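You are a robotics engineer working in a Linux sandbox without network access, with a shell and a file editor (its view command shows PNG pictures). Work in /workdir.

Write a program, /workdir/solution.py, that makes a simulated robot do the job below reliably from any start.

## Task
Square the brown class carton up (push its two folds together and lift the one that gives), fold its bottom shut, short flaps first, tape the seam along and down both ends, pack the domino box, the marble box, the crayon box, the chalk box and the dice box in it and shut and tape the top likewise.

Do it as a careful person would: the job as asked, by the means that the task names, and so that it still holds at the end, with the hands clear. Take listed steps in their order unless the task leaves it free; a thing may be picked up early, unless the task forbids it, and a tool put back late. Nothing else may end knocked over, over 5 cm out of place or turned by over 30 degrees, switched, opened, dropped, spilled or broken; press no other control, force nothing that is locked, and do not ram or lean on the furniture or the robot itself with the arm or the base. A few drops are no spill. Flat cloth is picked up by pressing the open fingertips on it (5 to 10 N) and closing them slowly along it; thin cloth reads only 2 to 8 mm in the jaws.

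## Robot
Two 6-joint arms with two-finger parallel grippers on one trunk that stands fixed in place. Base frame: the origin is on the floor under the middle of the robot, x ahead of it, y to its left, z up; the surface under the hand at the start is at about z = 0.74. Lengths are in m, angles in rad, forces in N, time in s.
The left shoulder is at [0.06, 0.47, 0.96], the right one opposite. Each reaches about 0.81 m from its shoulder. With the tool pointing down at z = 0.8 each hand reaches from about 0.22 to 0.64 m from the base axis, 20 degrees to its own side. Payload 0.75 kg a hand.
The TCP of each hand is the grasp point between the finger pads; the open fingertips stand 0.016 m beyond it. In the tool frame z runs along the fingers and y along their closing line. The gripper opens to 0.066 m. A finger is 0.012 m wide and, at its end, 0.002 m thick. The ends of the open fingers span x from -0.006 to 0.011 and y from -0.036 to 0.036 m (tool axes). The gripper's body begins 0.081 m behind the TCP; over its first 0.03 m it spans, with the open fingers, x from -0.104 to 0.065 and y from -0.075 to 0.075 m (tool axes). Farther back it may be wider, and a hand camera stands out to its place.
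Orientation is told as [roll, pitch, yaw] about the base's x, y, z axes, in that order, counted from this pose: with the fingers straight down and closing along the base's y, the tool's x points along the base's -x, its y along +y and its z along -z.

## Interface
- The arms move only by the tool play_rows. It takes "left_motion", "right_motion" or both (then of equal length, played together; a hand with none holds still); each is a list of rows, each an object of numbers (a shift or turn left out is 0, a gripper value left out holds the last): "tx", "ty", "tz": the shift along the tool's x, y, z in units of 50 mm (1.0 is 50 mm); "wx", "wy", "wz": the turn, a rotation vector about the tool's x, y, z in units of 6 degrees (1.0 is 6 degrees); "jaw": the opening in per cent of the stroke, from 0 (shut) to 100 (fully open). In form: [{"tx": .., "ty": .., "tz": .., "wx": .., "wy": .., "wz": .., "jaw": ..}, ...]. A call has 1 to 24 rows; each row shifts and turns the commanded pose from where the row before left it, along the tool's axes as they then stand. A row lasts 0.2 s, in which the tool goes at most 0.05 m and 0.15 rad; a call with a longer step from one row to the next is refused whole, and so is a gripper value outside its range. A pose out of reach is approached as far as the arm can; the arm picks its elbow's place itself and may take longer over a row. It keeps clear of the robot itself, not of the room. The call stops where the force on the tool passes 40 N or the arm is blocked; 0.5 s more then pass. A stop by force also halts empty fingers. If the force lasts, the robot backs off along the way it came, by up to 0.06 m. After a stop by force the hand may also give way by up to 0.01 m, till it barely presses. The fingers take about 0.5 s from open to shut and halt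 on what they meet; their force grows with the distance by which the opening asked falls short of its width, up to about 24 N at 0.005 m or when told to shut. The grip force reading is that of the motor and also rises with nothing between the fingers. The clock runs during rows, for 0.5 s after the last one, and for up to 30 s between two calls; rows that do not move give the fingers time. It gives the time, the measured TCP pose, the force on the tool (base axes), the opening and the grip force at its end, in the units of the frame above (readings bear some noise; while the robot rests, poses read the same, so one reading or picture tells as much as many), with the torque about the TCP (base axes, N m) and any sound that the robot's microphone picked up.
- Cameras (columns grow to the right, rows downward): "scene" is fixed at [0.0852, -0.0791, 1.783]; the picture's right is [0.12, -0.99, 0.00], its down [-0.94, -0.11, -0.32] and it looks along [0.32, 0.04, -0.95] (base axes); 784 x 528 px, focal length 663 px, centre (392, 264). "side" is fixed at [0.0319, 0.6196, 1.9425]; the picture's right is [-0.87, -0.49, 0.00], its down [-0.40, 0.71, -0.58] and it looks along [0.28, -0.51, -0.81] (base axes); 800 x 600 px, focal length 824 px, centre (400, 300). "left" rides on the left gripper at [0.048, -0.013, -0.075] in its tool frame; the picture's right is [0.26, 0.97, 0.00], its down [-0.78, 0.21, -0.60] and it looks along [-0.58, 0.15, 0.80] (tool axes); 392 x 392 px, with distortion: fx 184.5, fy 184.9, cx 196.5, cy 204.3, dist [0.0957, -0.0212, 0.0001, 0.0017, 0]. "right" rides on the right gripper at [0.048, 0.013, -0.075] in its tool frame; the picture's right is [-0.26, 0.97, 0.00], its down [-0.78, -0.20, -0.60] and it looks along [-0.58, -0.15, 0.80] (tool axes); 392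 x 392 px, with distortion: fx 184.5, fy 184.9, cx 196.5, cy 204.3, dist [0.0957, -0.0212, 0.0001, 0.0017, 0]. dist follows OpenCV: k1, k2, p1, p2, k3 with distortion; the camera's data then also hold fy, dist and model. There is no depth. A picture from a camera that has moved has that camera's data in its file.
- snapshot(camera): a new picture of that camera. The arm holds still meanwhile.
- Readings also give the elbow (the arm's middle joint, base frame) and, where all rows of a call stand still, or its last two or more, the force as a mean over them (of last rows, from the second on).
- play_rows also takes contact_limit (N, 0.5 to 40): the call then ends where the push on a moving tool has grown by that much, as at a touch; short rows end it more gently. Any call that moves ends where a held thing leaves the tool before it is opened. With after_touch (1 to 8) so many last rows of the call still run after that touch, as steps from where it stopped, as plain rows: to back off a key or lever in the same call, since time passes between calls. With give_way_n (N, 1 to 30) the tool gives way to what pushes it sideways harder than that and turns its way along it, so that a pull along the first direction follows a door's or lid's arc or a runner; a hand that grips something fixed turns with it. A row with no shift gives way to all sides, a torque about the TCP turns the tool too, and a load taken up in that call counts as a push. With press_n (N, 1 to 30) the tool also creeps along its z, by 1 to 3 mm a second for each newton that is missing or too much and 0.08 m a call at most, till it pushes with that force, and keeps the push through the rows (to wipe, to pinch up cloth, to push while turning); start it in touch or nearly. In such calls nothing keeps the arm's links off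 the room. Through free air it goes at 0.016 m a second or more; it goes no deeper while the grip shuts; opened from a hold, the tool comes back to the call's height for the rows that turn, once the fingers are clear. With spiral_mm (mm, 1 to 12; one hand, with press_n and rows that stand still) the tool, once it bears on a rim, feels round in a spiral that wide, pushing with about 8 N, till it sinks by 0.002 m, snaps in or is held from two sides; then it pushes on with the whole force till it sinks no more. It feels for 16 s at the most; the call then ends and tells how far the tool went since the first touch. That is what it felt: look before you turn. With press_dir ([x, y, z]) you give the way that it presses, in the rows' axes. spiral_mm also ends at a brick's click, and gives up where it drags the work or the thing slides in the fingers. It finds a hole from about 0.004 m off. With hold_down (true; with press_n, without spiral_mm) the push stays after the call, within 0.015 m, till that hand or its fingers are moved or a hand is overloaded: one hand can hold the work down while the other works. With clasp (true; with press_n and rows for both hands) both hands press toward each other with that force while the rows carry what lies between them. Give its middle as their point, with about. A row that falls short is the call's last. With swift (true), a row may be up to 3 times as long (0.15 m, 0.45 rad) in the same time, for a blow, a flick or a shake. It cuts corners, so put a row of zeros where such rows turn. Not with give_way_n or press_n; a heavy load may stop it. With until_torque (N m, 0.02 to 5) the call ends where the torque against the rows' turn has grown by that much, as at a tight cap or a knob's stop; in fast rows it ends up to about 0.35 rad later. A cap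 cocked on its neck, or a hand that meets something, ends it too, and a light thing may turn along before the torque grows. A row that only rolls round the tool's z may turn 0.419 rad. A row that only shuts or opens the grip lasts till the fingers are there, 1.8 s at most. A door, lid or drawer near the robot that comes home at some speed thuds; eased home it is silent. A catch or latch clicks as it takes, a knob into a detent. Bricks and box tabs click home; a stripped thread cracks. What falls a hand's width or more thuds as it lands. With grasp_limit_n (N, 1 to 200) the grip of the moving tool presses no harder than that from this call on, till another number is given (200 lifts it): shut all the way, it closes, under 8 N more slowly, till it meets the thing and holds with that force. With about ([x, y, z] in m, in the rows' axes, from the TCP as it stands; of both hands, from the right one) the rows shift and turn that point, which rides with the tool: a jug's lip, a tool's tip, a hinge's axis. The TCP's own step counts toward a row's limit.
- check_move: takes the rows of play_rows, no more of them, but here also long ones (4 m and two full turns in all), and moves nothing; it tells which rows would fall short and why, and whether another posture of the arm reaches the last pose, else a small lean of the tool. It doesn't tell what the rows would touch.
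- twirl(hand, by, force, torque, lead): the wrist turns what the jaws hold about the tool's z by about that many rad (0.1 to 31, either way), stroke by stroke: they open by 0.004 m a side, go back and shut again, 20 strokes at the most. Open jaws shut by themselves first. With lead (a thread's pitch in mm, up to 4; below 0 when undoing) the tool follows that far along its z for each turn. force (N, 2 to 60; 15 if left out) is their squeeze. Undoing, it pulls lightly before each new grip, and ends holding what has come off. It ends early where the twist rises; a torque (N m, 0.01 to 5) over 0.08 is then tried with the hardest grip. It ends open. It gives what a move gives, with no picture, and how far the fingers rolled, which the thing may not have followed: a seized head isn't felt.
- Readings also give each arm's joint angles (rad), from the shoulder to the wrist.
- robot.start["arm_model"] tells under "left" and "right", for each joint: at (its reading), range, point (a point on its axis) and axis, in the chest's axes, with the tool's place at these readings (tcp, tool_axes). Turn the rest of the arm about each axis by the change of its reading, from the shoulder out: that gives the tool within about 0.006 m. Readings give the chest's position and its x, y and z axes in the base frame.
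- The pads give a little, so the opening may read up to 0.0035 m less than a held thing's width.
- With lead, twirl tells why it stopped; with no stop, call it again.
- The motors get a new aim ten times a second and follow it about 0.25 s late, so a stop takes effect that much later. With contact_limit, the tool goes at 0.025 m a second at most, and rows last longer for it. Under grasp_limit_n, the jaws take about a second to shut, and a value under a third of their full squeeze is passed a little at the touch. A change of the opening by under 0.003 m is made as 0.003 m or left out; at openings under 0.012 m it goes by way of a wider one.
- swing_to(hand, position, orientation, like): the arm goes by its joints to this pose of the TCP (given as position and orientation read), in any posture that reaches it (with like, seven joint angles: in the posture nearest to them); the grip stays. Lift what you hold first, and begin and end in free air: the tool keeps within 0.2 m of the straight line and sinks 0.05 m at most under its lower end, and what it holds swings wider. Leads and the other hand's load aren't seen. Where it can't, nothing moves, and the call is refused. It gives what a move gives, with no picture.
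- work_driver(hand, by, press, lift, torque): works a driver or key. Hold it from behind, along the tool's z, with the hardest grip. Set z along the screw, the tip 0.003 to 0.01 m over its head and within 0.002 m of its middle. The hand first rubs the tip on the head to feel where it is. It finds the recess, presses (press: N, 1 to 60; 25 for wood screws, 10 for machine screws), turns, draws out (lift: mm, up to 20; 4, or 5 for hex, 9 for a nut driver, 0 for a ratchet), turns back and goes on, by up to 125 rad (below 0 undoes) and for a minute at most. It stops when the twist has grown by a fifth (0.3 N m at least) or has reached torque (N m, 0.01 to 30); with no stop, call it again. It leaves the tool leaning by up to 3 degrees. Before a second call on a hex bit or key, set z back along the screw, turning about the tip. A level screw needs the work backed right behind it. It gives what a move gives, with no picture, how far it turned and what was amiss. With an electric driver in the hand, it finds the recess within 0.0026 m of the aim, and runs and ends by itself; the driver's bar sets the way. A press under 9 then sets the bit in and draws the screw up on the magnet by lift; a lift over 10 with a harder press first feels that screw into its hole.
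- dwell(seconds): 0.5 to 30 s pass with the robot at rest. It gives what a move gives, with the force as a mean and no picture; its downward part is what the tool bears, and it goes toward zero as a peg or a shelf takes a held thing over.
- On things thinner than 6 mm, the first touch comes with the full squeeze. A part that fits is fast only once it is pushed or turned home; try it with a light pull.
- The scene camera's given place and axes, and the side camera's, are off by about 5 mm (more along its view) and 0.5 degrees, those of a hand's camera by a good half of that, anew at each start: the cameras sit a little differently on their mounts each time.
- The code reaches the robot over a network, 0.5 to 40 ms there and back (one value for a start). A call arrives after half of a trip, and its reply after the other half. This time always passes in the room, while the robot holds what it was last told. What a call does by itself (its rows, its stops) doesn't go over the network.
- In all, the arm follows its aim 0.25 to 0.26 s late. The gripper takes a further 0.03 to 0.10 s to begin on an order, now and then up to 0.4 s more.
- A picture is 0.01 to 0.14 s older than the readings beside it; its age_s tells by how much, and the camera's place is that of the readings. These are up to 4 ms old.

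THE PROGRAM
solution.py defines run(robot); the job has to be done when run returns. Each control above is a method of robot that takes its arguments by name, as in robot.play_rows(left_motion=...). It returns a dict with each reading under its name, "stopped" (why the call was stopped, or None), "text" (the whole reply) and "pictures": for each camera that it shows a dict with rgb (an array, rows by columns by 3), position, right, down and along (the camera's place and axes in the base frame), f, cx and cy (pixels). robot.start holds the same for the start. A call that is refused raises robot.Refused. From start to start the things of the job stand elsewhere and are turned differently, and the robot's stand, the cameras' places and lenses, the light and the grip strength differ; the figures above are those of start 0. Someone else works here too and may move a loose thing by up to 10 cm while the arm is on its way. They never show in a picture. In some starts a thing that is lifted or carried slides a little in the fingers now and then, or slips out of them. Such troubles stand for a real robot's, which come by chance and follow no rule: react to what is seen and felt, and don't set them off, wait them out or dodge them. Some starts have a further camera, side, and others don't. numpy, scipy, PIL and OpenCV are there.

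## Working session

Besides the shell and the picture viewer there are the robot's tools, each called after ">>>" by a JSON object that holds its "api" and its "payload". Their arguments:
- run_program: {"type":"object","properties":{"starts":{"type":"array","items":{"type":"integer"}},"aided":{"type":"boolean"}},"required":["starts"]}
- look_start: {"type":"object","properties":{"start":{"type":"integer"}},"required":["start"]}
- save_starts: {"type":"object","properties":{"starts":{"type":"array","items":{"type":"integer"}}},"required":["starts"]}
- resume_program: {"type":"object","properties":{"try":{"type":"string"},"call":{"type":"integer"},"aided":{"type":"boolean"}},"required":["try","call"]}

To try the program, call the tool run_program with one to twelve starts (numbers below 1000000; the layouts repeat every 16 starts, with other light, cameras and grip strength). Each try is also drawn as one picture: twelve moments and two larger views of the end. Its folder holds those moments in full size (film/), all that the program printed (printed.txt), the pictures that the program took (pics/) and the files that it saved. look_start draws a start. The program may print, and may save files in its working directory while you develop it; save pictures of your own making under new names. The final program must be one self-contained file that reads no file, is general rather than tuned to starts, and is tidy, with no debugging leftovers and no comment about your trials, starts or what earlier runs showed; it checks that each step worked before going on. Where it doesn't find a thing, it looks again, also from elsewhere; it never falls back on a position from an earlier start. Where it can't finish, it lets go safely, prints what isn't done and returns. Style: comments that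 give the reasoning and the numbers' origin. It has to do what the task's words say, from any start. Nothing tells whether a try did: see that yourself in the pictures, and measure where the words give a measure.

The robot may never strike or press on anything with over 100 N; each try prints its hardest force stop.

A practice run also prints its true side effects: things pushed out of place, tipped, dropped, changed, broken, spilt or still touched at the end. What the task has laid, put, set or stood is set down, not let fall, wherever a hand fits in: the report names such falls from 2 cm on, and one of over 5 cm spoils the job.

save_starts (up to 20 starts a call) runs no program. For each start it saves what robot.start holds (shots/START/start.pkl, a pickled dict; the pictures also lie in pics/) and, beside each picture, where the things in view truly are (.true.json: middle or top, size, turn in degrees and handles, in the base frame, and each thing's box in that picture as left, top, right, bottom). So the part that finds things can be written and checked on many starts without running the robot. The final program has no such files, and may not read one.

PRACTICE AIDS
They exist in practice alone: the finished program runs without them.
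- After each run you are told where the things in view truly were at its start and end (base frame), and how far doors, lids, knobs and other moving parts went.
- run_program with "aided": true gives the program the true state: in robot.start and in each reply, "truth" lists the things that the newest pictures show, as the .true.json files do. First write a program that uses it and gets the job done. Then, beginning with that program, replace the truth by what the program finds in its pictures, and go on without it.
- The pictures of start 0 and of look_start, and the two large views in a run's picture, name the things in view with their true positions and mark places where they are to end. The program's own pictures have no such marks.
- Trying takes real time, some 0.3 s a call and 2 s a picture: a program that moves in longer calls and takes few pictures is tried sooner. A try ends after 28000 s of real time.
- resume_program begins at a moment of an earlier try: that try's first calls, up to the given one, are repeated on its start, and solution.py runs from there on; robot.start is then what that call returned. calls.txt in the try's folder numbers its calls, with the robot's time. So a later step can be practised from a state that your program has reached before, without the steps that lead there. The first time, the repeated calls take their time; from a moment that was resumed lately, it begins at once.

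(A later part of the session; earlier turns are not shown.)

```bash
cd /workdir; cat src/40_job.py | head -420
```

```text
# ---------------------------------------------------------------- the job
class Job:
    def __init__(self, robot):
        self.arms = Arms(robot)
        self.things = dict(BOUNDS)      # what the hands and the carton have to keep clear of
        self.eyes = Eyes(self.arms, self.things)
        self.blank = self.carton = self.gun = None
        self.gun_home = None            # where the gun is put back
        self.stroke = np.array([0.001, -0.04])      # from and to which height the roller goes down an end
        self.load = None                # the hand that carries the gun or a box, and the way to put that back

    def clearance(self, points, but=()):
        return min(thing.distance(points) for name, thing in self.things.items() if name not in but)

    def hand_room(self, hand, poses, opening=STROKE):
        return min(reach(hand, poses), self.clearance(np.vstack([hand_points(pose, opening) for pose in poses]), ['beyond']))

    def park(self, *hands):
        self.arms.travel({hand: PARKED[hand] for hand in hands or HANDS}, dict.fromkeys(hands or HANDS, 100))
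        for hand in hands or HANDS:
            if np.linalg.norm(self.arms.missing(hand)) > 0.016:      # more than friction explains: the count of the rows is out
                self.arms.sent[hand] = self.arms.read_pose(hand)

    @staticmethod
    def clear_of(hand, pose, by):
        """The pose backed off along the fingers by this much, or as far as the arm allows; or else one above it."""
        choice = [backed(pose, by * part) for part in (1, 0.85, 0.7, 0.55, 0.4)] + [shifted(backed(pose, by * part), by * 0.6 * Z) for part in (0.25, 0)]
        return next((each for each in choice if reach(hand, [each], -1) > 0.004), pose)

    @staticmethod
    def raised(hand, pose, by):
        """The pose lifted by this much, or as far as the arm allows, and drawn toward the shoulder if need be."""
        inward = unit(level(SHOULDER[hand] - pose[0]))
        choice = (shifted(pose, by * part * Z + near * inward) for part in (1, 0.75, 0.5, 0.25) for near in (0, 0.02, 0.04, 0.07))
        return next((each for each in choice if reach(hand, [each], -1) > 0.004), pose)

    def arrive(self, goals, jaws, back=0.05, tolerance=0.003):
        """Travel to well behind the goals, take out the arms' errors nearer to them, and go in along the fingers."""
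        self.arms.travel({hand: self.clear_of(hand, pose, back + 0.06) for hand, pose in goals.items()}, jaws)
        for hand in goals:
            self.arms.correct(hand)
        self.arms.follow({hand: [self.clear_of(hand, pose, back)] for hand, pose in goals.items()}, step=0.025)
        self.arms.settle(*goals, rounds=2, tolerance=tolerance)
        self.arms.follow({hand: [pose] for hand, pose in goals.items()}, step=0.02)
        self.arms.settle(*goals, rounds=2, tolerance=tolerance)

    def withdraw(self, *hands, by=0.11):
        for hand in hands:
            self.arms.yield_up(hand)
        self.arms.follow({hand: [self.clear_of(hand, self.arms.aim[hand], by)] for hand in hands}, step=0.02)

    def unload(self, hand):
        """Lift a hand that presses on the carton straight up: on a slant it would drag the carton along."""
        self.arms.yield_up(hand)
        self.arms.shift(hand, 0.035 * Z, step=0.012)
        self.arms.settle(hand, rounds=1)

    def pinch(self, *hands):
        self.arms.grip(dict.fromkeys(hands, 0))
        for hand in hands:
            if not 0.0012 < self.arms.width(hand) < 0.012:
                raise Snag(f'the {hand} hand has no flap in its fingers')

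    def survey(self):
        self.park()
        self.eyes.calibrate()
        self.things.update(self.eyes.goods(self.eyes.blank()))
        self.find_gun()

    # -------------------------------------------------------- squaring up
    def stop_room(self, blank, ahead):
        return min(ROOM, self.hand_room('left', [stop_pose(blank, ahead, corner) for corner in (0, 50, 95)], 0))

    def stop_place(self, blank):
        return max((0, -0.015, 0.015), key=lambda ahead: self.stop_room(blank, ahead))

    def room_to_square(self, blank, floor=-1):
        def rooms():
            yield self.clearance(blank.footprint()) + 0.012
            yield self.hand_room('right', [lifter_pose(blank, 0), lifter_pose(blank, 97)])
            yield self.stop_room(blank, self.stop_place(blank))
            yield self.hand_room('right', self.tube_pinch(replace(blank, corner=45), 0, 35))
        return least_of(rooms(), floor)

    def make_room(self):
        """Slide the flat carton to where both folds can be reached and it can rise freely."""
        for _ in range(4):
            blank = self.blank
            if self.room_to_square(blank) > 0.8 * ROOM:
                return
            grid = itertools.product(np.arange(0.38, 0.5, 0.015), np.arange(-0.26, 0.0, 0.01), range(-110, -69, 5))
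            places = sorted((Blank(np.array([x, y, 0]), yaw) for x, y, yaw in grid),
                            key=lambda b: np.linalg.norm(b.footprint() - blank.footprint()))
            goal = roomiest(places, self.room_to_square, 'square the carton')
            self.note('slide', blank, goal, self.room_to_square(blank), self.room_to_square(goal))
            if self.room_to_square(blank) > max(0.004, self.room_to_square(goal) - 0.01):
                return
            self.slide_flat(goal)

    def slide_flat(self, goal):
        """The fingertips hold better on card than the card does on the table, so it follows them."""
        arms, blank, height = self.arms, self.blank, 0.028

        def presser(part):
            at = Blank(blank.middle + part * (goal.middle - blank.middle), blank.yaw + part * (goal.yaw - blank.yaw))
            return {'right': tip_at(at.at(0.09, z=height), frame(lean(at.u, 5), at.u))}

        self.arrive(presser(0), {'right': 100})
        arms.touch_down('right')
        height += (arms.pose('right')[0] - presser(0)['right'][0])[2]
        arms.go('right', presser(0)['right'])
        arms.press('right', 12)
        self.note('pressed', height, arms.force('right'))
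        arms.track(presser, np.linspace(0, 1, 7)[1:], pieces=3, free=Z)
        arms.settle('right', rounds=2, free=Z)
        self.withdraw('right')
        self.park('right')
        self.blank = replace(goal, corner=blank.corner)
        self.see_blank()

    def see_blank(self):
        self.blank = self.blank and self.eyes.tube(self.blank)
        if not self.blank or self.blank.corner < 10:
            self.blank = self.eyes.blank()

    def square(self):
        """The left hand stops one fold, the right hand pushes the other one toward it and lifts it as it gives."""
        self.see_blank()
        if self.blank.corner > 32:
            return
        self.make_room()
        arms, blank = self.arms, replace(self.blank, corner=max(0, self.blank.corner - 10))      # the fingers must not pass over the fold
        ahead = self.stop_place(blank)
        goals = {'left': stop_pose(blank, ahead), 'right': lifter_pose(blank, 0)}
        arms.travel({hand: shifted(pose, 0.09 * Z) for hand, pose in goals.items()}, {'left': 0, 'right': 100})
        arms.follow({hand: [shifted(pose, 0.02 * Z)] for hand, pose in goals.items()})
        arms.settle(*HANDS, rounds=2)
        arms.touch_down(*HANDS)
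        self.note('down', arms.pose('left')[0], arms.force('left'), arms.pose('right')[0], arms.force('right'))
        # Fingertips that drag on the table would wedge there, so they travel just over it.
        arms.go('right', shifted(lifter_pose(blank, blank.corner), Z * (arms.pose('right')[0][2] + 0.0035 - goals['right'][0][2])))
        arms.settle('right', tolerance=0.002, rounds=3)
        slack = arms.force('right') @ blank.u
        for _ in range(16):
            arms.follow({'left': [arms.aim['left']], 'right': [shifted(arms.aim['right'], -0.007 * blank.u)]})
            self.note('push', *[(arms.force(hand) @ blank.u, arms.force(hand)[2], arms.missing(hand) @ blank.u, arms.pose(hand)[0][2]) for hand in HANDS])
            if arms.force('right')[2] > 9:
                raise Snag('the fingers have climbed onto the fold')
            if arms.force('right') @ blank.u - max(slack, 0) > 12:
                break
            arms.correct('right', free=blank.u)
            arms.correct('left', free=Z, gain=0.6)
        else:
            raise Snag('the folds were not felt between the hands')
        # The fingers rise with the fold, for it would bind if it had to slide on them, and ease off if the push grows.
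        felt = {'left': arms.pose('left')[0] - goals['left'][0], 'right': arms.pose('right')[0] - lifter_pose(blank, blank.corner)[0]}
        push = -arms.missing('right') @ blank.u
        radius = WIDTH - push
        for corner in np.arange(blank.corner + 5, 101, 5):
            spoke = blank.u * cos(corner) + Z * sin(corner)
            poses = {'right': lifter_pose(blank, corner, radius)}
            if corner > 30:
                poses['left'] = stop_pose(blank, ahead, corner)
            arms.follow({hand: [shifted(pose, felt[hand])] for hand, pose in poses.items()}, step=0.01)
            if corner < 25 and arms.missing('right') @ spoke > -0.003:
                raise Snag('the fingers have slipped off the fold')
            if 25 < corner < 45 and arms.force('right') @ blank.u > 13.5:      # an opening carton takes about 7 N here
                arms.go('right', shifted(lifter_pose(blank, 5, WIDTH + 0.005), felt['right']), step=0.012)
                raise Snag('the carton rises without opening')
            if corner > 75 and arms.missing('left')[2] > 0.035:
                raise Snag('the left hand does not get up the wall')
            for hand in poses:
                arms.correct(hand, free=spoke if hand == 'right' else None, gain=0.6, limit=0.055)
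            # Once the fold is up, half the push does; the whole of it would keep the soft left arm down on the table.
            eased = WIDTH - max(0.013, push * np.interp(corner, (15, 30), (1, 0.5)))
            radius = max(eased, radius + np.clip(0.001 * (arms.force('right') @ spoke - 12), 0, 0.006)) if corner > 15 else radius
        # Opened past square and kept there, the creases hold it up against its own weight.
        arms.wait(20)
        for corner in range(90, 29, -10):
            arms.go('right', shifted(lifter_pose(blank, corner), felt['right'] - 0.025 * Z + 0.0004 * (90 - corner) * blank.u), step=0.012)
        arms.follow({'left': [backed(arms.aim['left'], 0.08)], 'right': [backed(arms.aim['right'], 0.1)]}, step=0.02)
        self.park()
        self.blank = self.eyes.tube(replace(blank, corner=45))
        if self.blank.corner < 30:
            raise Snag('the carton has not opened')

    @staticmethod
    def tube_pinch(tube, tilt, bend):
        """Fingers astride the uppermost bottom flap of the lying tube, straight above its centre of weight. The flap is
        level when they go round it. They bend it up, or their grip would press the tube flat. The three poses of that."""
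        hinge = tube.at(WIDTH / 2 * cos(tube.corner), -WALL / 2, 0.002 + WIDTH * sin(tube.corner))
        up = Z * sin(bend) - tube.ahead * cos(bend)
        axes = frame(-up * cos(tilt) - tube.u * sin(tilt), tube.u)
        astride = hinge - tube.ahead * (FLAP - 0.022), axes
        return [backed(astride, 0.06), astride, (hinge + up * (FLAP - 0.022), axes)]

    def room_to_hold(self, carton, floor=-1):
        def rooms():
            yield self.clearance(carton.footprint()) + 0.005
            for hand, pose in haul_poses(carton).items():
                yield reach(hand, [backed(pose, 0.05), pose])
        return least_of(rooms(), floor)

    def stand_up(self):
        """Take the tube by a bottom flap and stand it on its top flaps, so that the bottom is uppermost."""
        if self.carton:
            return      # the last try has left it standing after all
        self.square()
        arms, tube = self.arms, self.blank
        along = -WIDTH / 2 * cos(tube.corner)

        def path(option):
            tilt, bend, carton = option
            poses = self.tube_pinch(tube, tilt, bend)
            point, axes = pinch_pose(carton, 'far', along, tilt, 0)
            start, end = poses[-1], (point, axes @ turn(Z, 180))
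            for part in np.linspace(0, 1, 9):
                point, axes = between(start, end, part)
                # The tube's lowest edge swings through below the hand and has to stay over the table.
                hang = (1.7 * FLAP + WALL) * sin(90 * part) + WIDTH * sin(tube.corner) * cos(90 * part)
                poses.append((point + Z * max(0.025, TABLE + hang + 0.03 - point[2]), axes))
            return poses + [end]

        def room(option, floor):
            def rooms():
                yield self.clearance(option[2].footprint()) / 2
                poses = path(option)
                yield self.hand_room('right', poses + [backed(poses[-1], 0.04)])
            return least_of(rooms(), floor)

        # Relieved of its own weight, the tube opens by some 10 degrees more.
        places = Carton(np.array([0.4, -0.18, 0]), -55, RIM_ON_FLAPS, tube.corner + 11).nearby(0.05, 15)
        option = roomiest(((tilt, bend, carton) for carton in places for bend in (20, 30, 38) for tilt in (10, 20, 0, -15)),
                          room, 'stand the carton up', enough=0.02)
        self.note('stand', option, room(option, -1))
        poses = path(option)
        arms.travel({'right': shifted(poses[0], 0.09 * Z)}, {'right': 100})
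        arms.go('right', poses[0])
        arms.settle('right', rounds=2)
        arms.go('right', poses[1], step=0.02)
        arms.go('right', shifted(poses[2], 0.004 * Z), step=0.012)
        arms.settle('right', rounds=2)
        self.pinch('right')
        arms.follow({'right': poses[3:-1]}, step=0.025)
        arms.settle('right', rounds=2)
        arms.go('right', poses[-1], step=0.008)
        arms.settle('right', rounds=2, free=Z)
        self.leave(option[2], 'right')

    def leave(self, carton, *hands):
        """Let go of the carton, which should now be like this, and see how it is. The hands first rise off the flaps,
        for an arm lags on its way up, and a finger would hook the short flap."""
        self.carton = carton
        self.arms.let_go(dict.fromkeys(hands, 100))
        self.arms.follow({hand: [self.raised(hand, backed(self.arms.aim[hand], 0.015), 0.06)] for hand in hands}, step=0.02)
        self.arms.follow({hand: [self.clear_of(hand, self.arms.aim[hand], 0.07)] for hand in hands})
        self.park(*hands)
        self.carton = self.eyes.carton(carton)

    def take_hold(self, hands=HANDS):
        poses = haul_poses(self.carton)
        self.arrive({hand: poses[hand] for hand in hands}, dict.fromkeys(hands, 100), tolerance=0.005)
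        self.pinch(*hands)

    def haul(self, goal, hands=HANDS, lift=0.0, pieces=2):
        """With the long flaps in hand, bring the carton to the goal's place, corner angle and flap angles."""
        start = self.carton

        def poses(part):
            carton = start.toward(goal, part)
            both = haul_poses(replace(carton, rim=carton.rim + lift * min(1, 4 * part, 4 - 4 * part)))
            return {hand: both[hand] for hand in hands}

        self.arms.track(poses, np.linspace(0, 1, 9)[1:], pieces, limit=0.025)
        self.carton = goal

    def fetch(self):
        """Have the right hand drag the carton to where the left hand can take hold of it too."""
        for _ in range(3):
            if self.room_to_hold(self.carton) > 0.012:
                return
            places = replace(self.carton, middle=np.array([0.38, -0.16, 0]), yaw=-45).nearby(0.04)
            goal = roomiest(places, self.room_to_hold, 'hold the carton', enough=0.03)
            self.note('fetch', goal, self.room_to_hold(goal))
            self.take_hold(['right'])
            self.haul(goal, ['right'], pieces=3)
            self.arms.settle('right', rounds=2, limit=0.025)
            self.leave(goal, 'right')
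        raise Snag('the carton is out of the left hand\'s reach')

    def spread_and_leave(self):
        """Bend the long flaps outward, out of the way; card keeps about half of a bend."""
        self.haul(self.carton.folded(-32, *SIDES))
        self.check('spread')
        self.haul(self.carton.folded(-13, *SIDES), pieces=1)
        self.arms.settle(*HANDS, rounds=2, limit=0.025)
        self.leave(self.carton, *HANDS)

    def room_to_shut(self, carton, floor=-1):
        def rooms():
            yield self.clearance(carton.footprint()) + 0.008
            yield reach('left', [folder_pose(carton, angle) for angle in range(-12, 59, 14)], 0)
            for pose in straddle_pose(carton), anchor_pose(carton, 90), end_pusher_pose(carton, 'left', 115):
                yield reach('left', [pose])
            for pose in end_pusher_pose(carton, 'right', -15), span_pose(carton, 0.06):
                yield reach('right', [pose])
            yield gun_room(carton, TOP, 0.13)
            yield gun_room(carton, END, 0) - 0.05       # the carton may turn by 10 degrees while it is shut
        return least_of(rooms(), floor)

    def bench(self, rim):
        """The place at which the carton is shut and taped: both hands and the gun have to reach it."""
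        best = roomiest(Carton(np.array([0.36, -0.162, 0]), -52, rim).nearby(0.04, 10), self.room_to_shut, 'shut the carton', enough=0.022)
        self.note('bench', best, self.room_to_shut(best))
        return best

    def keep_at_bench(self, needed):
        """The light carton wanders as it is worked on, and is brought back when that leaves too little room."""
        goal = replace(self.bench(self.carton.rim), corner=self.carton.corner, flaps=self.carton.flaps)
        goal.yaw = near_angle(goal.yaw, self.carton.yaw)
        needed = min(needed, self.room_to_shut(goal) - 0.008)
        self.note('room', self.room_to_shut(self.carton), needed)
        if max(self.carton.flaps[side] for side in SIDES) > 20:
            self.slide(goal, lambda carton: self.room_to_shut(carton) > needed)
        for _ in range(2):
            if self.room_to_shut(self.carton) > needed:
                return
            self.fetch()
            self.take_hold()
            self.haul(goal, lift=0.01)
            self.arms.settle(*HANDS, rounds=2, free=Z, limit=0.025)
            self.leave(goal, *HANDS)

    def shear(self, corner):
        """Hold the standing carton at this corner angle for a while."""
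        start = self.carton
        goal = roomiest(replace(start, corner=corner).nearby(), lambda goal, floor: least_of(
            (self.room_to_hold(start.toward(goal, part), floor) for part in (1, 0.6)), floor), 'pull the carton square')
        self.note('shear', self.room_to_hold(start), goal, self.room_to_hold(goal))
        self.haul(goal, pieces=3)
        self.arms.settle(*HANDS, rounds=2, limit=0.025)
        self.check('sheared')
        self.arms.wait(30)
        self.haul(replace(self.carton, corner=90), pieces=3)

    def true_up(self):
        """The creases spring back to a slant, at which the push on the short flaps would flatten the carton. Pulled
        as far past square and kept there, they settle near square. The long flaps are then spread."""
        past = 47
        for attempt in range(5):
            slant = 90 - self.carton.corner
            if abs(slant) < 6 and max(self.carton.flaps[side] for side in SIDES) < -6:
                return
            self.fetch()
            self.take_hold()
            if abs(slant) >= 6:
                # A crease keeps about three quarters of any further bend.
                past = min(past + slant / 0.75, 60) if attempt and slant > 0 else past
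                self.shear(90 + (past if slant > 0 else -35))
            self.haul(replace(self.bench(self.carton.rim), flaps=self.carton.flaps), lift=0.012)
            self.spread_and_leave()
        raise Snag('the carton does not stay square')

    # -------------------------------------------------------- shutting
    def fold_short_flaps(self):
        """Both at once, so that the two pushes cancel and the light carton stays where it is."""
        self.keep_at_bench(0.004)
        arms, carton = self.arms, self.carton

        def poses(angle):
            return {end: end_pusher_pose(carton, end, angle) for end in ENDS}

        self.arrive(poses(min(carton.flaps[end] for end in ENDS) - 15), dict.fromkeys(HANDS, 50))
        # Card keeps more of a sharper bend, but the boxes leave room for only 20 degrees past level.
        for angles in np.array_split(np.linspace(-5, 110 if carton.rim == RIM_ON_BOTTOM else 115, 13), 5):
            arms.track(poses, angles)
            if max(arms.force(hand)[2] for hand in HANDS) > 18:
                raise Snag('a short flap does not give')
        arms.settle(*HANDS, rounds=2)
        self.check('short in')
        arms.wait(30)
        arms.track(poses, (100, 80, 60, 45))
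        self.withdraw(*HANDS)
        self.park()
        self.carton = self.eyes.carton(carton.folded(68, *ENDS))
        if min(self.carton.flaps[end] for end in ENDS) < 45:
            raise Snag('a short flap has not stayed down')

    def crease_far_flap(self):
        """The far flap is creased in the left hand's grip, since a push would only shove the carton along."""
        arms, carton = self.arms, self.carton
        self.arrive({'left': folder_pose(carton, carton.flaps['far'])}, {'left': 100})
        self.pinch('left')

        def folder(angle):
            return {'left': folder_pose(carton, angle)}

        arms.track(folder, np.linspace(carton.flaps['far'], 58, 10)[1:], pieces=3, limit=0.025)
        self.check('far in')
        arms.wait(4)
        arms.track(folder, (48, 38), limit=0.025)
        arms.let_go({'left': 70})
        self.carton = carton.folded(90, *ENDS).folded(35, 'far')
        self.withdraw('left', by=0.07)

    def fold_far_flap(self):
        """A long flap jams on short flaps that have sprung up, so the right hand holds those down until it is over them."""
        self.keep_at_bench(0.018)
        arms, carton = self.arms, self.carton
        over = carton.flaps['far'] > 45
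        if not over:
            self.arrive({'right': span_pose(carton, 0.05)}, {'right': 100}, back=0.03)
            arms.go('right', span_pose(carton, -0.011), step=0.012)
            arms.settle('right', rounds=2)
        if carton.flaps['far'] <= 20:
            self.crease_far_flap()

        def pusher(angle):
```

```bash
cd /workdir; sed -n 420,929p src/40_job.py
```

```text
        def pusher(angle):
            return {'left': anchor_pose(carton, angle)}

        self.arrive(pusher(15), {'left': 0}, back=0.02)
        arms.track(pusher, range(22, 72, 6), pieces=3)
        if np.linalg.norm(arms.missing('left')) > 0.024:
            raise Snag('the far flap jams')
        if not over:
            arms.yield_up('right')
            arms.shift('right', 0.12 * Z, step=0.02)
        arms.track(pusher, (80, 90), pieces=2, free=Z)
        arms.press('left', 13)
        arms.settle('left', rounds=2, free=Z)
        self.park('right')
        self.see_held('far')

    def see_held(self, *sides):
        """See where the carton has got to, now that the left hand holds these flaps down. Let go, they would rise to 50."""
        before = self.carton
        self.carton = self.eyes.carton(before.folded(90, *sides)).folded(50, *sides)
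        moved = np.linalg.norm(self.carton.corners() - before.corners(), axis=1).max()
        if moved > 0.05 or self.arms.missing('left')[2] > 0.015:
            raise Snag('the carton has slid from under the left hand')

    def fold_near_flap(self):
        """The left hand holds the carton down meanwhile, and then takes over both flaps."""
        arms, carton = self.arms, self.carton

        def pusher(angle):
            return {'right': side_pusher_pose(carton, angle)}

        first = min(carton.flaps['near'], 20) - 15
        self.arrive(pusher(first), {'right': 100})
        arms.track(pusher, np.linspace(first, 68, 10)[1:], pieces=4)
        if carton.flaps['near'] <= 20 and arms.force('right')[2] < 3.5:      # an uncreased flap pushes back with 5 N or more
            raise Snag('the near flap is not under the finger')
        self.carton = carton.folded(45, 'near')
        arms.track(pusher, (78, 88), pieces=2, free=Z)
        arms.press('right', 7)
        self.unload('left')
        self.straddle()
        self.withdraw('right', by=0.1)
        self.park('right')
        self.see_held(*SIDES)

    def shut(self):
        """Fold whatever is not down yet, the short flaps first. The left hand stays on the long flaps."""
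        if min(self.carton.flaps[side] for side in SIDES) > 20 and self.seam_taped().sum() > 2:
            self.keep_at_bench(0.012)
            self.straddle()
            return
        if self.carton.flaps['far'] <= 20 and min(self.carton.flaps[end] for end in ENDS) < 45:
            self.true_up()
            self.fold_short_flaps()
        self.fold_far_flap()
        self.fold_near_flap()

    def straddle(self):
        pose = straddle_pose(self.carton)
        self.arrive({'left': shifted(pose, 0.015 * Z)}, {'left': 100}, back=0.02)
        self.arms.go('left', pose, step=0.006)
        self.arms.press('left', 13)
        self.arms.settle('left', rounds=2, free=Z)

    # -------------------------------------------------------- taping
    @staticmethod
    def way_to(gun):
        """Poses from high above the gun down to its handle. If the gun points straight away from the shoulder, the
        wrist would be stretched out and rolled to its stop: the hand then comes in on a curve and grips a little askew."""
        def path(option):
            skew, side = option
            keys = [shifted(holding(replace(gun, yaw=gun.yaw + side * (skew + swing)).pose()), height * Z)
                    for swing, height in ((35, 0.26), (25, 0.11), (0, 0.04), (0, 0))]
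            return [between(a, b, part) for a, b in zip(keys, keys[1:-1]) for part in np.arange(4) / 4] + keys[-2:]

        return path(roomiest(itertools.product((0, 4, 8, 12), (-1, 1)), lambda option, floor: reach('right', path(option)),
                             'take the gun', enough=0.015))

    def grip_gun(self, newtons, side=1):
        self.arms.grip({'right': 0}, newtons)
        if not 0.017 < self.arms.width('right') < (0.028 if side else 0.033):
            raise Snag('the handle of the gun is not in the fingers')

    def take_gun(self):
        arms = self.arms
        arms.travel({'right': self.way_to(self.gun)[0]}, {'right': 90})
        self.find_gun([self.eyes.view('right')])
        path = self.way_to(self.gun)
        arms.travel({'right': path[0]})
        arms.follow({'right': path[1:-2]})
        arms.correct('right')
        arms.go('right', path[-2])
        arms.settle('right')
        gun, seen = self.gun, self.find_gun([self.eyes.view('right')])
        if np.linalg.norm(seen.handle - gun.handle) > 0.02:
            raise Snag('the gun has been moved')
        path, self.gun = self.way_to(self.gun), None
        arms.go('right', path[-1], step=0.015)
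        arms.settle('right', rounds=1)
        self.grip_gun(FULL_GRIP)
        self.load = 'right', self.put_gun_back
        arms.follow({'right': path[-2::-1]}, step=0.025)

    def find_gun(self, views=()):
        """If it is far from where it was last seen and has not been touched since, someone has given it a new place."""
        last, home = self.gun, self.gun_home
        gun = self.gun = views and self.eyes.gun_in(views, last) or self.eyes.gun()
        if not home:
            self.gun_home = gun
        elif last and not gun.near(last, 0.025, 15):
            self.gun_home = Gun(home.handle + gun.handle - last.handle, home.yaw + gun.yaw - last.yaw)
        self.things.update(gun.blocks())
        return gun

    def room_behind(self, gun, floor=None):
        """Between the deck and the hand that takes the gun; the robot guards its body by the joints' readings."""
        pose = holding(gun.pose())
        joints = inverse('right', pose)
        poses = [pose] if joints is None else [pose, forward('right', joints - self.arms.offsets['right'])]
        return min(BOUNDS['deck'].distance(hand_points(each, STROKE)) for each in poses)

    def gun_rest(self):
        """Where the gun is kept meanwhile: in its own place, or as far ahead of that as the hand needs."""
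        home = self.gun_home
        places = (replace(home, handle=home.handle + ahead * way(home.yaw)) for ahead in np.arange(0, 0.14, 0.005))
        return roomiest(places, self.room_behind, 'keep the gun', enough=0.018)

    def plan_lay_gun(self, gun, goal):
        """The hand's ways up from the gun and up from where it leaves it. A gun on edge is tipped over, best to the left,
        where its frame is. One that lies nearly right is dragged. Any other is hung up, turned, and laid down near
        the deck, from where there is room to let its head trail: a head that is pushed jams and swerves."""
        slopes, pitches = (0, 2), (0, 15, -15, 30, -30)
        if not gun.near(goal, 0.3, 45):
            slopes, goal = range(0, 91, 10), replace(goal, handle=goal.handle - way(goal.yaw) * (goal.handle[0] - 0.3) / cos(goal.yaw))

        def arc(place, camera, sweep):
            paths = ([tail_pose(place, camera, pitch, slope, sweep) for slope in slopes] for pitch in pitches)
            return roomiest(paths, room, 'lay the gun down', 0.015, -np.inf)

        def room(path, floor=None):
            hull = hand_points(path[0], STROKE)
            return min(reach('right', [backed(path[0], 0.05)] + path), self.clearance(hull, ['beyond', 'gun', 'reel']), self.carton.block().distance(hull))

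        ways = ((arc(gun, camera, 0.6), arc(goal, camera, 1.1)) for camera in (1, -1))
        if not gun.side:
            tips = (tipping(gun, camera, pitch, roll) for roll in (-50, 50) for pitch in pitches for camera in (1, -1))
            ways = ((poses[-1:], poses) for poses in tips)
        return roomiest(ways, lambda both, floor: min(map(room, both)), 'lay the gun down', 0.015, -0.01)

    def lay_gun(self, goal):
        arms = self.arms
        for back in 0.12, 0.05:
            up, down = self.plan_lay_gun(self.gun, goal)
            arms.travel({'right': self.clear_of('right', up[0], back)}, {'right': 100})
            arms.settle('right', rounds=2)
            self.gun = self.eyes.gun_in([self.eyes.view('right')], self.gun) or self.gun
        (up, down), side, self.gun = self.plan_lay_gun(self.gun, goal), self.gun.side, None
        hung = len(up) > 2
        arms.go('right', up[0], step=0.015)
        arms.settle('right', rounds=2)
        self.grip_gun(15 if hung else FULL_GRIP, side)       # enough for its weight, and little enough to let it swing

        def lay():
            arms.travel({'right': shifted(down[-1], 0.03 * Z * hung)}, step=0.015)
            arms.wait(3)
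            arms.track(lambda index: {'right': down[int(index)]}, range(len(down))[::-1], pieces=2, limit=0.02)
            arms.let_go({'right': 100})
            self.load = None
            self.withdraw('right')

        self.load = 'right', lay
        arms.follow({'right': up[1:] + [shifted(up[-1], 0.03 * Z * hung)]}, step=0.015)
        lay()
        self.park('right')

    def bring_gun(self, goal, good_enough):
        for _ in range(5):
            if good_enough(self.find_gun()):
                return
            self.note('lay gun', self.gun, goal())
            self.lay_gun(goal())
        raise Snag('the gun does not lie right')

    def ready_gun(self):
        """A gun that has fallen, or lies too near the deck, is first laid where it can be taken."""
        self.bring_gun(self.gun_rest, lambda gun: gun.near(self.gun_rest(), 0.08, 30) and self.room_behind(gun) > 0.008)

    def return_gun(self):
        self.bring_gun(lambda: self.gun_home, lambda gun: gun.near(self.gun_home, 0.03, 20))

    def put_gun_back(self):
        arms, path = self.arms, self.way_to(self.gun_rest())
        arms.travel({'right': path[0]}, step=0.035)
        arms.follow({'right': path[1:-3]})
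        arms.correct('right')
        arms.follow({'right': path[-3:-1]})
        arms.settle('right', rounds=3)
        arms.go('right', shifted(path[-1], 0.002 * Z), step=0.01)
        arms.let_go({'right': 90})
        self.load = None
        arms.follow({'right': path[-2::-1]})

    def tape_half(self):
        """From the middle along the seam and down the right end, while the left hand holds the carton and its flaps."""
        self.ready_gun()
        self.shut()
        if gun_room(self.carton, END, 0) < 0.02:
            raise Snag('the end of the carton has got out of the gun\'s reach')
        self.take_gun()
        taper = Taper(self.arms, self.carton)
        taper.draw(-0.02)
        self.carton = self.carton.folded(90, *SIDES)
        self.note('seam', taper.side, taper.level)
        taper.end(*self.stroke)
        taper.fly((0.16, 0.05, 90), (0.1, 0.1, 66))
        self.put_gun_back()
        self.unload('left')
        self.withdraw('left', by=0.08)
        self.park()
        self.find_gun()
        self.carton = self.eyes.carton(self.carton)
        if not self.seam_taped()[6:].all():
            raise Snag('the tape has a gap')
        poses = (end_viewing_pose(self.carton, skew) for skew in (0, -15, -30, -45))
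        self.arms.travel({'right': roomiest(poses, lambda pose, floor: reach('right', [pose]), 'look at the end')})
        taped = self.eyes.view('right').taped(self.carton, END, (-0.011, -0.03, -0.048))
        self.park('right')
        if not taped.all():
            self.stroke = np.clip(self.stroke + (0.007, -0.006) * ~taped[::2], -0.052, 0.015)
            raise Snag('the tape does not reach down the end')

    def seam_taped(self):
        """Whether each twelfth of the seam, from left to right, has tape on it."""
        return self.eyes.view().taped(self.carton, TOP, (np.arange(12) - 5.5) * LENGTH / 12)

    def turn_round(self):
        """The gun would twist in the fingers if it pushed on the left end, so the carton is turned half round instead."""
        goal = self.bench(self.carton.rim)
        self.slide(replace(goal, yaw=goal.yaw + 180, flaps=self.carton.flaps), lambda carton: self.room_to_shut(half_turned(carton)) > 0.012)
        self.carton = half_turned(self.carton)

    # -------------------------------------------------------- carrying between the hands
    def plan_clasps(self, path, edge, options):
        """The best holds for the left hand on this edge and the right hand on the opposite one, and the room they leave."""
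        def room(clasp):
            ends = [backed(clasp.pose(box, -ROOM), 0.03) for box in (path[0], path[-1])]
            return self.hand_room(clasp.hand, [ends[0]] + [clasp.pose(box, 0) for box in path] + [ends[1]])

        clasps = [roomiest((Clasp(hand, edge * (sign, sign, 1), *option) for option in options), lambda clasp, floor: room(clasp),
                           'clasp the carton', least=-np.inf) for hand, sign in zip(HANDS, (1, -1))]
        return min(map(room, clasps)), clasps

    def carry(self, path, clasps, give, outcome):
        """Clasp the carton so that each soft arm gives way by `give` (about 2 mm a newton), and take it through these poses."""
        arms = self.arms

        def poses(box, squeeze):
            return {clasp.hand: clasp.pose(box, squeeze) for clasp in clasps}

        def move(box, squeeze, step):
            arms.follow({hand: [pose] for hand, pose in poses(box, squeeze).items()}, step=step)
            for clasp in clasps:
                arms.correct(clasp.hand, free=box[1] @ clasp.out, gain=0.6, limit=0.035)
            lack = give + np.mean([arms.missing(clasp.hand) @ box[1] @ clasp.out for clasp in clasps])
            self.note('   carry', squeeze, lack, *[arms.force(hand) @ box[1] @ clasps[0].out for hand in HANDS], *[arms.missing(hand) for hand in HANDS])
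            return lack

        self.arrive(poses(path[0], -ROOM), dict.fromkeys(HANDS, 100), 0.03, 0.005)
        squeeze = -0.008
        while (lack := move(path[0], squeeze, 0.008)) > 0.002:
            squeeze += min(lack, 0.01)
            if squeeze > give + 0.025:
                raise Snag('the carton is not felt between the hands')
        for count, box in enumerate(path[1:]):
            if count == len(path) // 2:
                self.carton = outcome       # should the rest fail, the search for it sets out from the nearer end
            squeeze = min(squeeze + 0.5 * move(box, squeeze, 0.016), give + 0.025)
        move(path[-1], squeeze - give, 0.008)
        arms.follow({hand: [pose] for hand, pose in poses(path[-1], -ROOM).items()}, step=0.008)
        self.withdraw(*HANDS)
        self.park()
        self.carton = self.eyes.carton(outcome)

    def slide(self, goal, good_enough):
        """Slide the shut carton to the goal, in as few strokes as the left arm's reach allows."""
        holds = list(itertools.product((62, 70, 78), (-1, 1), (20, 0)))

        def strokes():
            rest, slack = goal.yaw - self.carton.yaw, 0.005 - min(0, self.clearance(self.carton.footprint()))
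            for count in range(1 + int(abs(rest) / 115), 6):
                for aside, bulge in (0, 0), (0, -0.02), (-0.02, -0.02), (0.02, 0), (-0.03, -0.04):
                    stage = replace(goal, yaw=self.carton.yaw + rest / count, middle=goal.middle + aside * Y * (count > 1))
                    cartons = [self.carton.toward(stage, part) for part in np.linspace(0, 1, 7)]
                    for carton in cartons[1:-1]:
                        carton.middle = carton.middle + bulge * Y
                    free = self.clearance(np.vstack([carton.footprint() for carton in cartons[1:]])) + slack
                    if free > 0:
                        path = [carton.pose() for carton in cartons]
                        room, clasps = self.plan_clasps(path, cartons[3].edge_toward(way(115), 0.012), holds)
                        yield min(room, free), path, clasps, stage

        for _ in range(6):
            if abs(goal.yaw - self.carton.yaw) < 25 and good_enough(self.carton):
                return
            room, path, clasps, stage = roomiest(strokes(), lambda stroke, floor: stroke[0], 'turn the carton', enough=0.01, least=-0.005)
            self.note('stroke', room, *clasps, stage)
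            self.carry(path, clasps, 0.007, stage)
        raise Snag('the carton does not turn')

    def turn_over(self):
        """The carton is lifted clear of everything, rolled over about the diagonal between the hands and set down."""
        def plan(start):
            edge = start.edge_toward(Y, -0.02)      # near the open side, which is to be the top
            diagonal = start.yaw + bearing(edge)
            aloft = Carton(np.array([0.39, -0.08, 0]), start.yaw + near_angle(95 - diagonal, 0), TABLE + 0.3).pose()
            down = replace(start, yaw=2 * diagonal - start.yaw, rim=RIM_ON_BOTTOM, flaps=dict.fromkeys(start.flaps, 0.0))
            landed = down.pose()[0], start.pose()[1] @ turn(level(edge), 180)
            rolls = [(aloft[0], aloft[1] @ turn(level(edge), -roll)) for roll in range(0, 181, 20)]
            raised = shifted(start.pose(), 0.04 * Z)
            path = [start.pose(), shifted(start.pose(), 0.015 * Z), raised, between(raised, rolls[0], 0.5), *rolls]
            path += [between(rolls[-1], shifted(landed, 0.1 * Z), 0.5)] + [shifted(landed, height * Z) for height in (0.07, 0.02, 0.003)]
            return *self.plan_clasps(path, edge, [(35, 1)]), path, replace(down, yaw=near_angle(down.yaw, -45, 180))

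        if self.carton.rim == RIM_ON_BOTTOM:
            return      # the last try has set it down after all
        places = replace(self.carton, middle=np.array([0.385, -0.165, 0]), yaw=near_angle(-120, self.carton.yaw, 180)).nearby(0.02, 5)
        goal = roomiest(places, lambda carton, floor: min(plan(carton)[0], self.clearance(carton.footprint())), 'turn the carton over', 0.02)
        self.slide(goal, lambda carton: plan(carton)[0] > 0.008)
        room, clasps, path, down = plan(self.carton)
        self.note('over', room)
        self.carry(path, clasps, 0.013, down)

    # -------------------------------------------------------- packing
    def floor(self, place):
        """The height of what a box at this place stands on."""
        if self.carton.holds(place):
            return FLOOR
        return TABLE + BOARD[2] * (self.things['board'].distance([level(place) + TABLE * Z]) <= 0)

    def box_in(self, views, name, near=None):
        def where(place):       # the gun is as blue as the chalk box
            return 0.15 < place[0] < 0.85 and abs(place[1]) < 0.8 and min(self.things[part].distance([place]) for part in ('gun', 'reel')) > 0.01

        return self.eyes.box_in(views, name, self.floor, where, near)

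    def room_to_grip(self, hand, name, box, grip, floor=-1):
        """The fingers pass between the boxes by a near look, and need less room there than elsewhere."""
        def rooms():
            pose = box_grip(box, *grip)
            yield reach(hand, [backed(pose, 0.06), pose, shifted(pose, 0.05 * Z)]) + 0.005
            hull = np.vstack([hand_points(each, STROKE) for each in (pose, backed(pose, 0.06))])
            yield min(self.clearance(hull, ['beyond', 'board', name]) + 0.014, self.carton.block().distance(hull) + 0.005)
        return least_of(rooms(), floor)

    def stowing_grip(self, name, box):
        """The right hand's better hold for stowing the box from this place, and the room it has."""
        return max((self.room_to_grip('right', name, box, grip), grip) for grip in ((1, PACKING_PITCH, -1), (-1, PACKING_PITCH, -1)))

    def plan_hand_over(self, name):
        """The left hand's hold on a box, and a place on the table where it can leave the box for the right hand."""
        box, size = self.things[name], BOXES[name]
        grips = ((toward, pitch, camera, tilt) for tilt in (0, 8, -8, 15, -15) for pitch in (25, 15, 35, 45) for camera in (-1, 1) for toward in (1, -1))
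        grip = roomiest(grips, lambda grip, floor: self.room_to_grip('left', name, box, grip, floor), f'take the {name} box', enough=0.021)

        def room(spot, floor):
            def rooms():
                yield min(self.clearance(spot.footprint(), [name]), self.carton.block().distance(spot.footprint())) + 0.005
                yield self.room_to_grip('left', name, spot, (1, *grip[1:3]), floor)
                yield self.stowing_grip(name, spot)[0]
            return least_of(rooms(), floor)

        grid = itertools.product(np.arange(0.25, 0.56, 0.015), np.arange(-0.08, 0.16, 0.015), range(0, 211, 15))
        spots = (Block(np.array([x, y, TABLE + size[2]]), yaw, *size)
                 for x, y, yaw in sorted(grid, key=lambda g: np.hypot(g[0] - 0.32, g[1] - 0.04) + abs(g[2] - 105) / 1500))
        spot = roomiest(spots, room, f'hand the {name} box over', enough=0.021)
        self.note('hand over', name, grip, self.room_to_grip('left', name, box, grip), spot.top, spot.yaw, room(spot, -1))
        return grip, spot

    def take(self, hand, name, grip):
        """Pick a box up; the fingers have 5 mm to spare on either side, so the hand looks from near by first."""
        arms, box = self.arms, self.things[name]
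        pose = self.clear_of(hand, box_grip(box, *grip), 0.07)
        arms.travel({hand: self.raised(hand, pose, 0.18 if hand == 'right' else 0.08)}, {hand: 100})
        arms.go(hand, pose)
        arms.settle(hand, rounds=2)
        seen = self.box_in([self.eyes.view(hand)], name, box)
        if seen is None or np.linalg.norm(seen.top - box.top) > 0.025 or abs(near_angle(seen.yaw - box.yaw, 0, 180)) > 15:
            raise Snag(f'the {name} box is not where it was')
        box = self.things[name] = replace(seen, yaw=near_angle(seen.yaw, box.yaw, 180))
        pose = box_grip(box, *grip)
        arms.go(hand, backed(pose, 0.032), step=0.02)
        arms.settle(hand, tolerance=0.002)
        arms.go(hand, pose, step=0.012)
        arms.settle(hand, rounds=1, tolerance=0.002)
        self.note('at box', arms.missing(hand), arms.force(hand))
        if arms.missing(hand)[2] < -0.009:
            raise Snag(f'a finger has come down on the {name} box')
        arms.grip({hand: 0})
        if not -0.006 < arms.width(hand) - box.width < 0.009:      # the pads give, and a tilted hand reads more
            raise Snag(f'the {name} box is not in the fingers')
        self.load = hand, lambda: self.set_down(hand, box_grip(box, *grip[:3]))
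        arms.go(hand, self.raised(hand, pose, ALOFT), step=0.02)

    def set_down(self, hand, pose):
        arms = self.arms
        arms.travel({hand: self.raised(hand, pose, ALOFT + 0.06 * (hand == 'right'))}, step=0.03)
        arms.go(hand, shifted(pose, 0.02 * Z), step=0.025)
        arms.settle(hand, rounds=2)
        arms.go(hand, shifted(pose, -0.003 * Z), step=0.008)
        arms.let_go({hand: 100})
        self.load = None
        arms.go(hand, self.clear_of(hand, arms.aim[hand], 0.05), step=0.02)
        arms.go(hand, self.raised(hand, arms.aim[hand], 0.16 if hand == 'right' else 0.08))

    def stow(self, name):
        arms, path = self.arms, stowing(self.carton, name)
        arms.go('right', self.raised('right', arms.aim['right'], path[0][0][2] - arms.aim['right'][0][2] + 0.01), step=0.025)
        arms.travel({'right': path[0]}, step=0.03)
        arms.settle('right', rounds=2)
        for pose in path[1:]:
            arms.go('right', pose, step=0.012)
            self.note('stow', arms.missing('right'), arms.force('right'))
            # Friction keeps a sinking arm about 12 mm above its aim, until the bias has made up for that.
            if arms.missing('right')[2] < -0.022:
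                raise Snag(f'the {name} box has met something on its way in')
            arms.correct('right', free=Z if arms.force('right')[2] > 4 else None)
        arms.let_go({'right': 100 * min(1, (BOXES[name][1] + 0.011) / STROKE)})
        self.load = None
        arms.follow({'right': [backed(path[-1], 0.03), shifted(path[2], 0.01 * Z), path[1], path[0]]}, step=0.015)

    def pack(self, name):
        self.true_up()
        self.keep_at_bench(0.008)
        for other in [each for each in BOXES if each in self.things]:
            self.things[other] = self.box_in([self.eyes.view()], other) or self.things[other]
        box = self.things[name]
        if self.carton.holds(box.top):
            del self.things[name]
            return
        if self.stowing_grip(name, box)[0] < 0.018:
            grip, spot = self.plan_hand_over(name)
            self.take('left', name, grip)
            self.things[name] = spot
            self.set_down('left', box_grip(spot, 1, *grip[1:3]))
            self.park('left')
        self.take('right', name, self.stowing_grip(name, self.things[name])[1])
        self.stow(name)
        self.arms.grip({'right': 100})
        seen = self.box_in([self.eyes.view('right')], name, slot(self.carton, name))
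        self.note('packed', seen and (seen.top - slot(self.carton, name).top) @ turn(Z, self.carton.yaw))
        if seen is None or not self.carton.holds(seen.top):
            raise Snag(f'the {name} box is not to be seen in the carton')
        del self.things[name]
        self.park()
        self.carton = self.eyes.carton(self.carton)

    # -------------------------------------------------------- the whole of it
    def come_away(self):
        """Put back what is carried, let go and park. Each move is tried, whatever became of the one before."""
        arms = self.arms
        moves = []
        if self.load and arms.width(self.load[0]) > 0.012:
            carrier, put_back = self.load
            moves += [lambda: arms.go(carrier, self.raised(carrier, arms.pose(carrier), max(0.06, 1.03 - arms.pose(carrier)[0][2])), step=0.02), put_back]
        for hand in reversed(HANDS):       # the right hand pushes, the left one holds
            arms.yield_up(hand)
            if np.linalg.norm(arms.pose(hand)[0] - PARKED[hand][0]) > 0.05:
                opening = arms.width(hand) + (0.045 if 0.0012 < arms.width(hand) < 0.012 else 0.012)       # a flap needs more than a box
                moves += [lambda hand=hand, opening=opening: arms.let_go({hand: 100 * min(1, opening / STROKE)}),
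                          lambda hand=hand: arms.go(hand, self.raised(hand, self.clear_of(hand, arms.pose(hand), 0.03), 0.03), step=0.015),
                          lambda hand=hand: arms.go(hand, self.raised(hand, arms.pose(hand), max(0.06, 1.05 - arms.pose(hand)[0][2])))]
        for move in moves + [self.park]:
            try:
                move()
            except Snag as snag:
                print(f'While coming away: {snag}.')
        self.load = None

    def persist(self, what, step):
        """Every step sets out from what is seen, so that it can be tried again. Returns whether it has been done."""
        for attempt in range(6):
            try:
                if attempt and self.carton:
                    self.carton = self.eyes.carton(self.carton)
                step()
                return True
            except (Snag, ValueError, cv2.error) as snag:       # a picture that shows too little makes a fit fail
                print(f'Trying to {what}: {snag}.')
                self.note('SNAG', what, snag, trail(snag))
                self.check('snag')
                self.come_away()
        return False

    def steps(self):
        def sealing(side):
            return [(f'shut the {side} and tape one half of it', self.tape_half), ('turn the carton round', self.turn_round),
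                    (f'tape the other half of the {side}', self.tape_half)]

        return [('look round', self.survey), ('square the carton up', self.square), ('stand the carton up', self.stand_up),
                ('pull the carton square', self.true_up), *sealing('bottom'), ('turn the carton over', self.turn_over),
                *((f'pack the {name} box', partial(self.pack, name)) for name in BOXES), *sealing('top'),
                ('put the tape gun back', self.return_gun)]


def run(robot):
    job = Job(robot)
    steps = job.steps()
    while steps and job.persist(*steps[0]):
        del steps[0]
    print('Not done: ' + '; '.join(what for what, _ in steps) + '.' if steps else 'The carton is packed and taped.')
```

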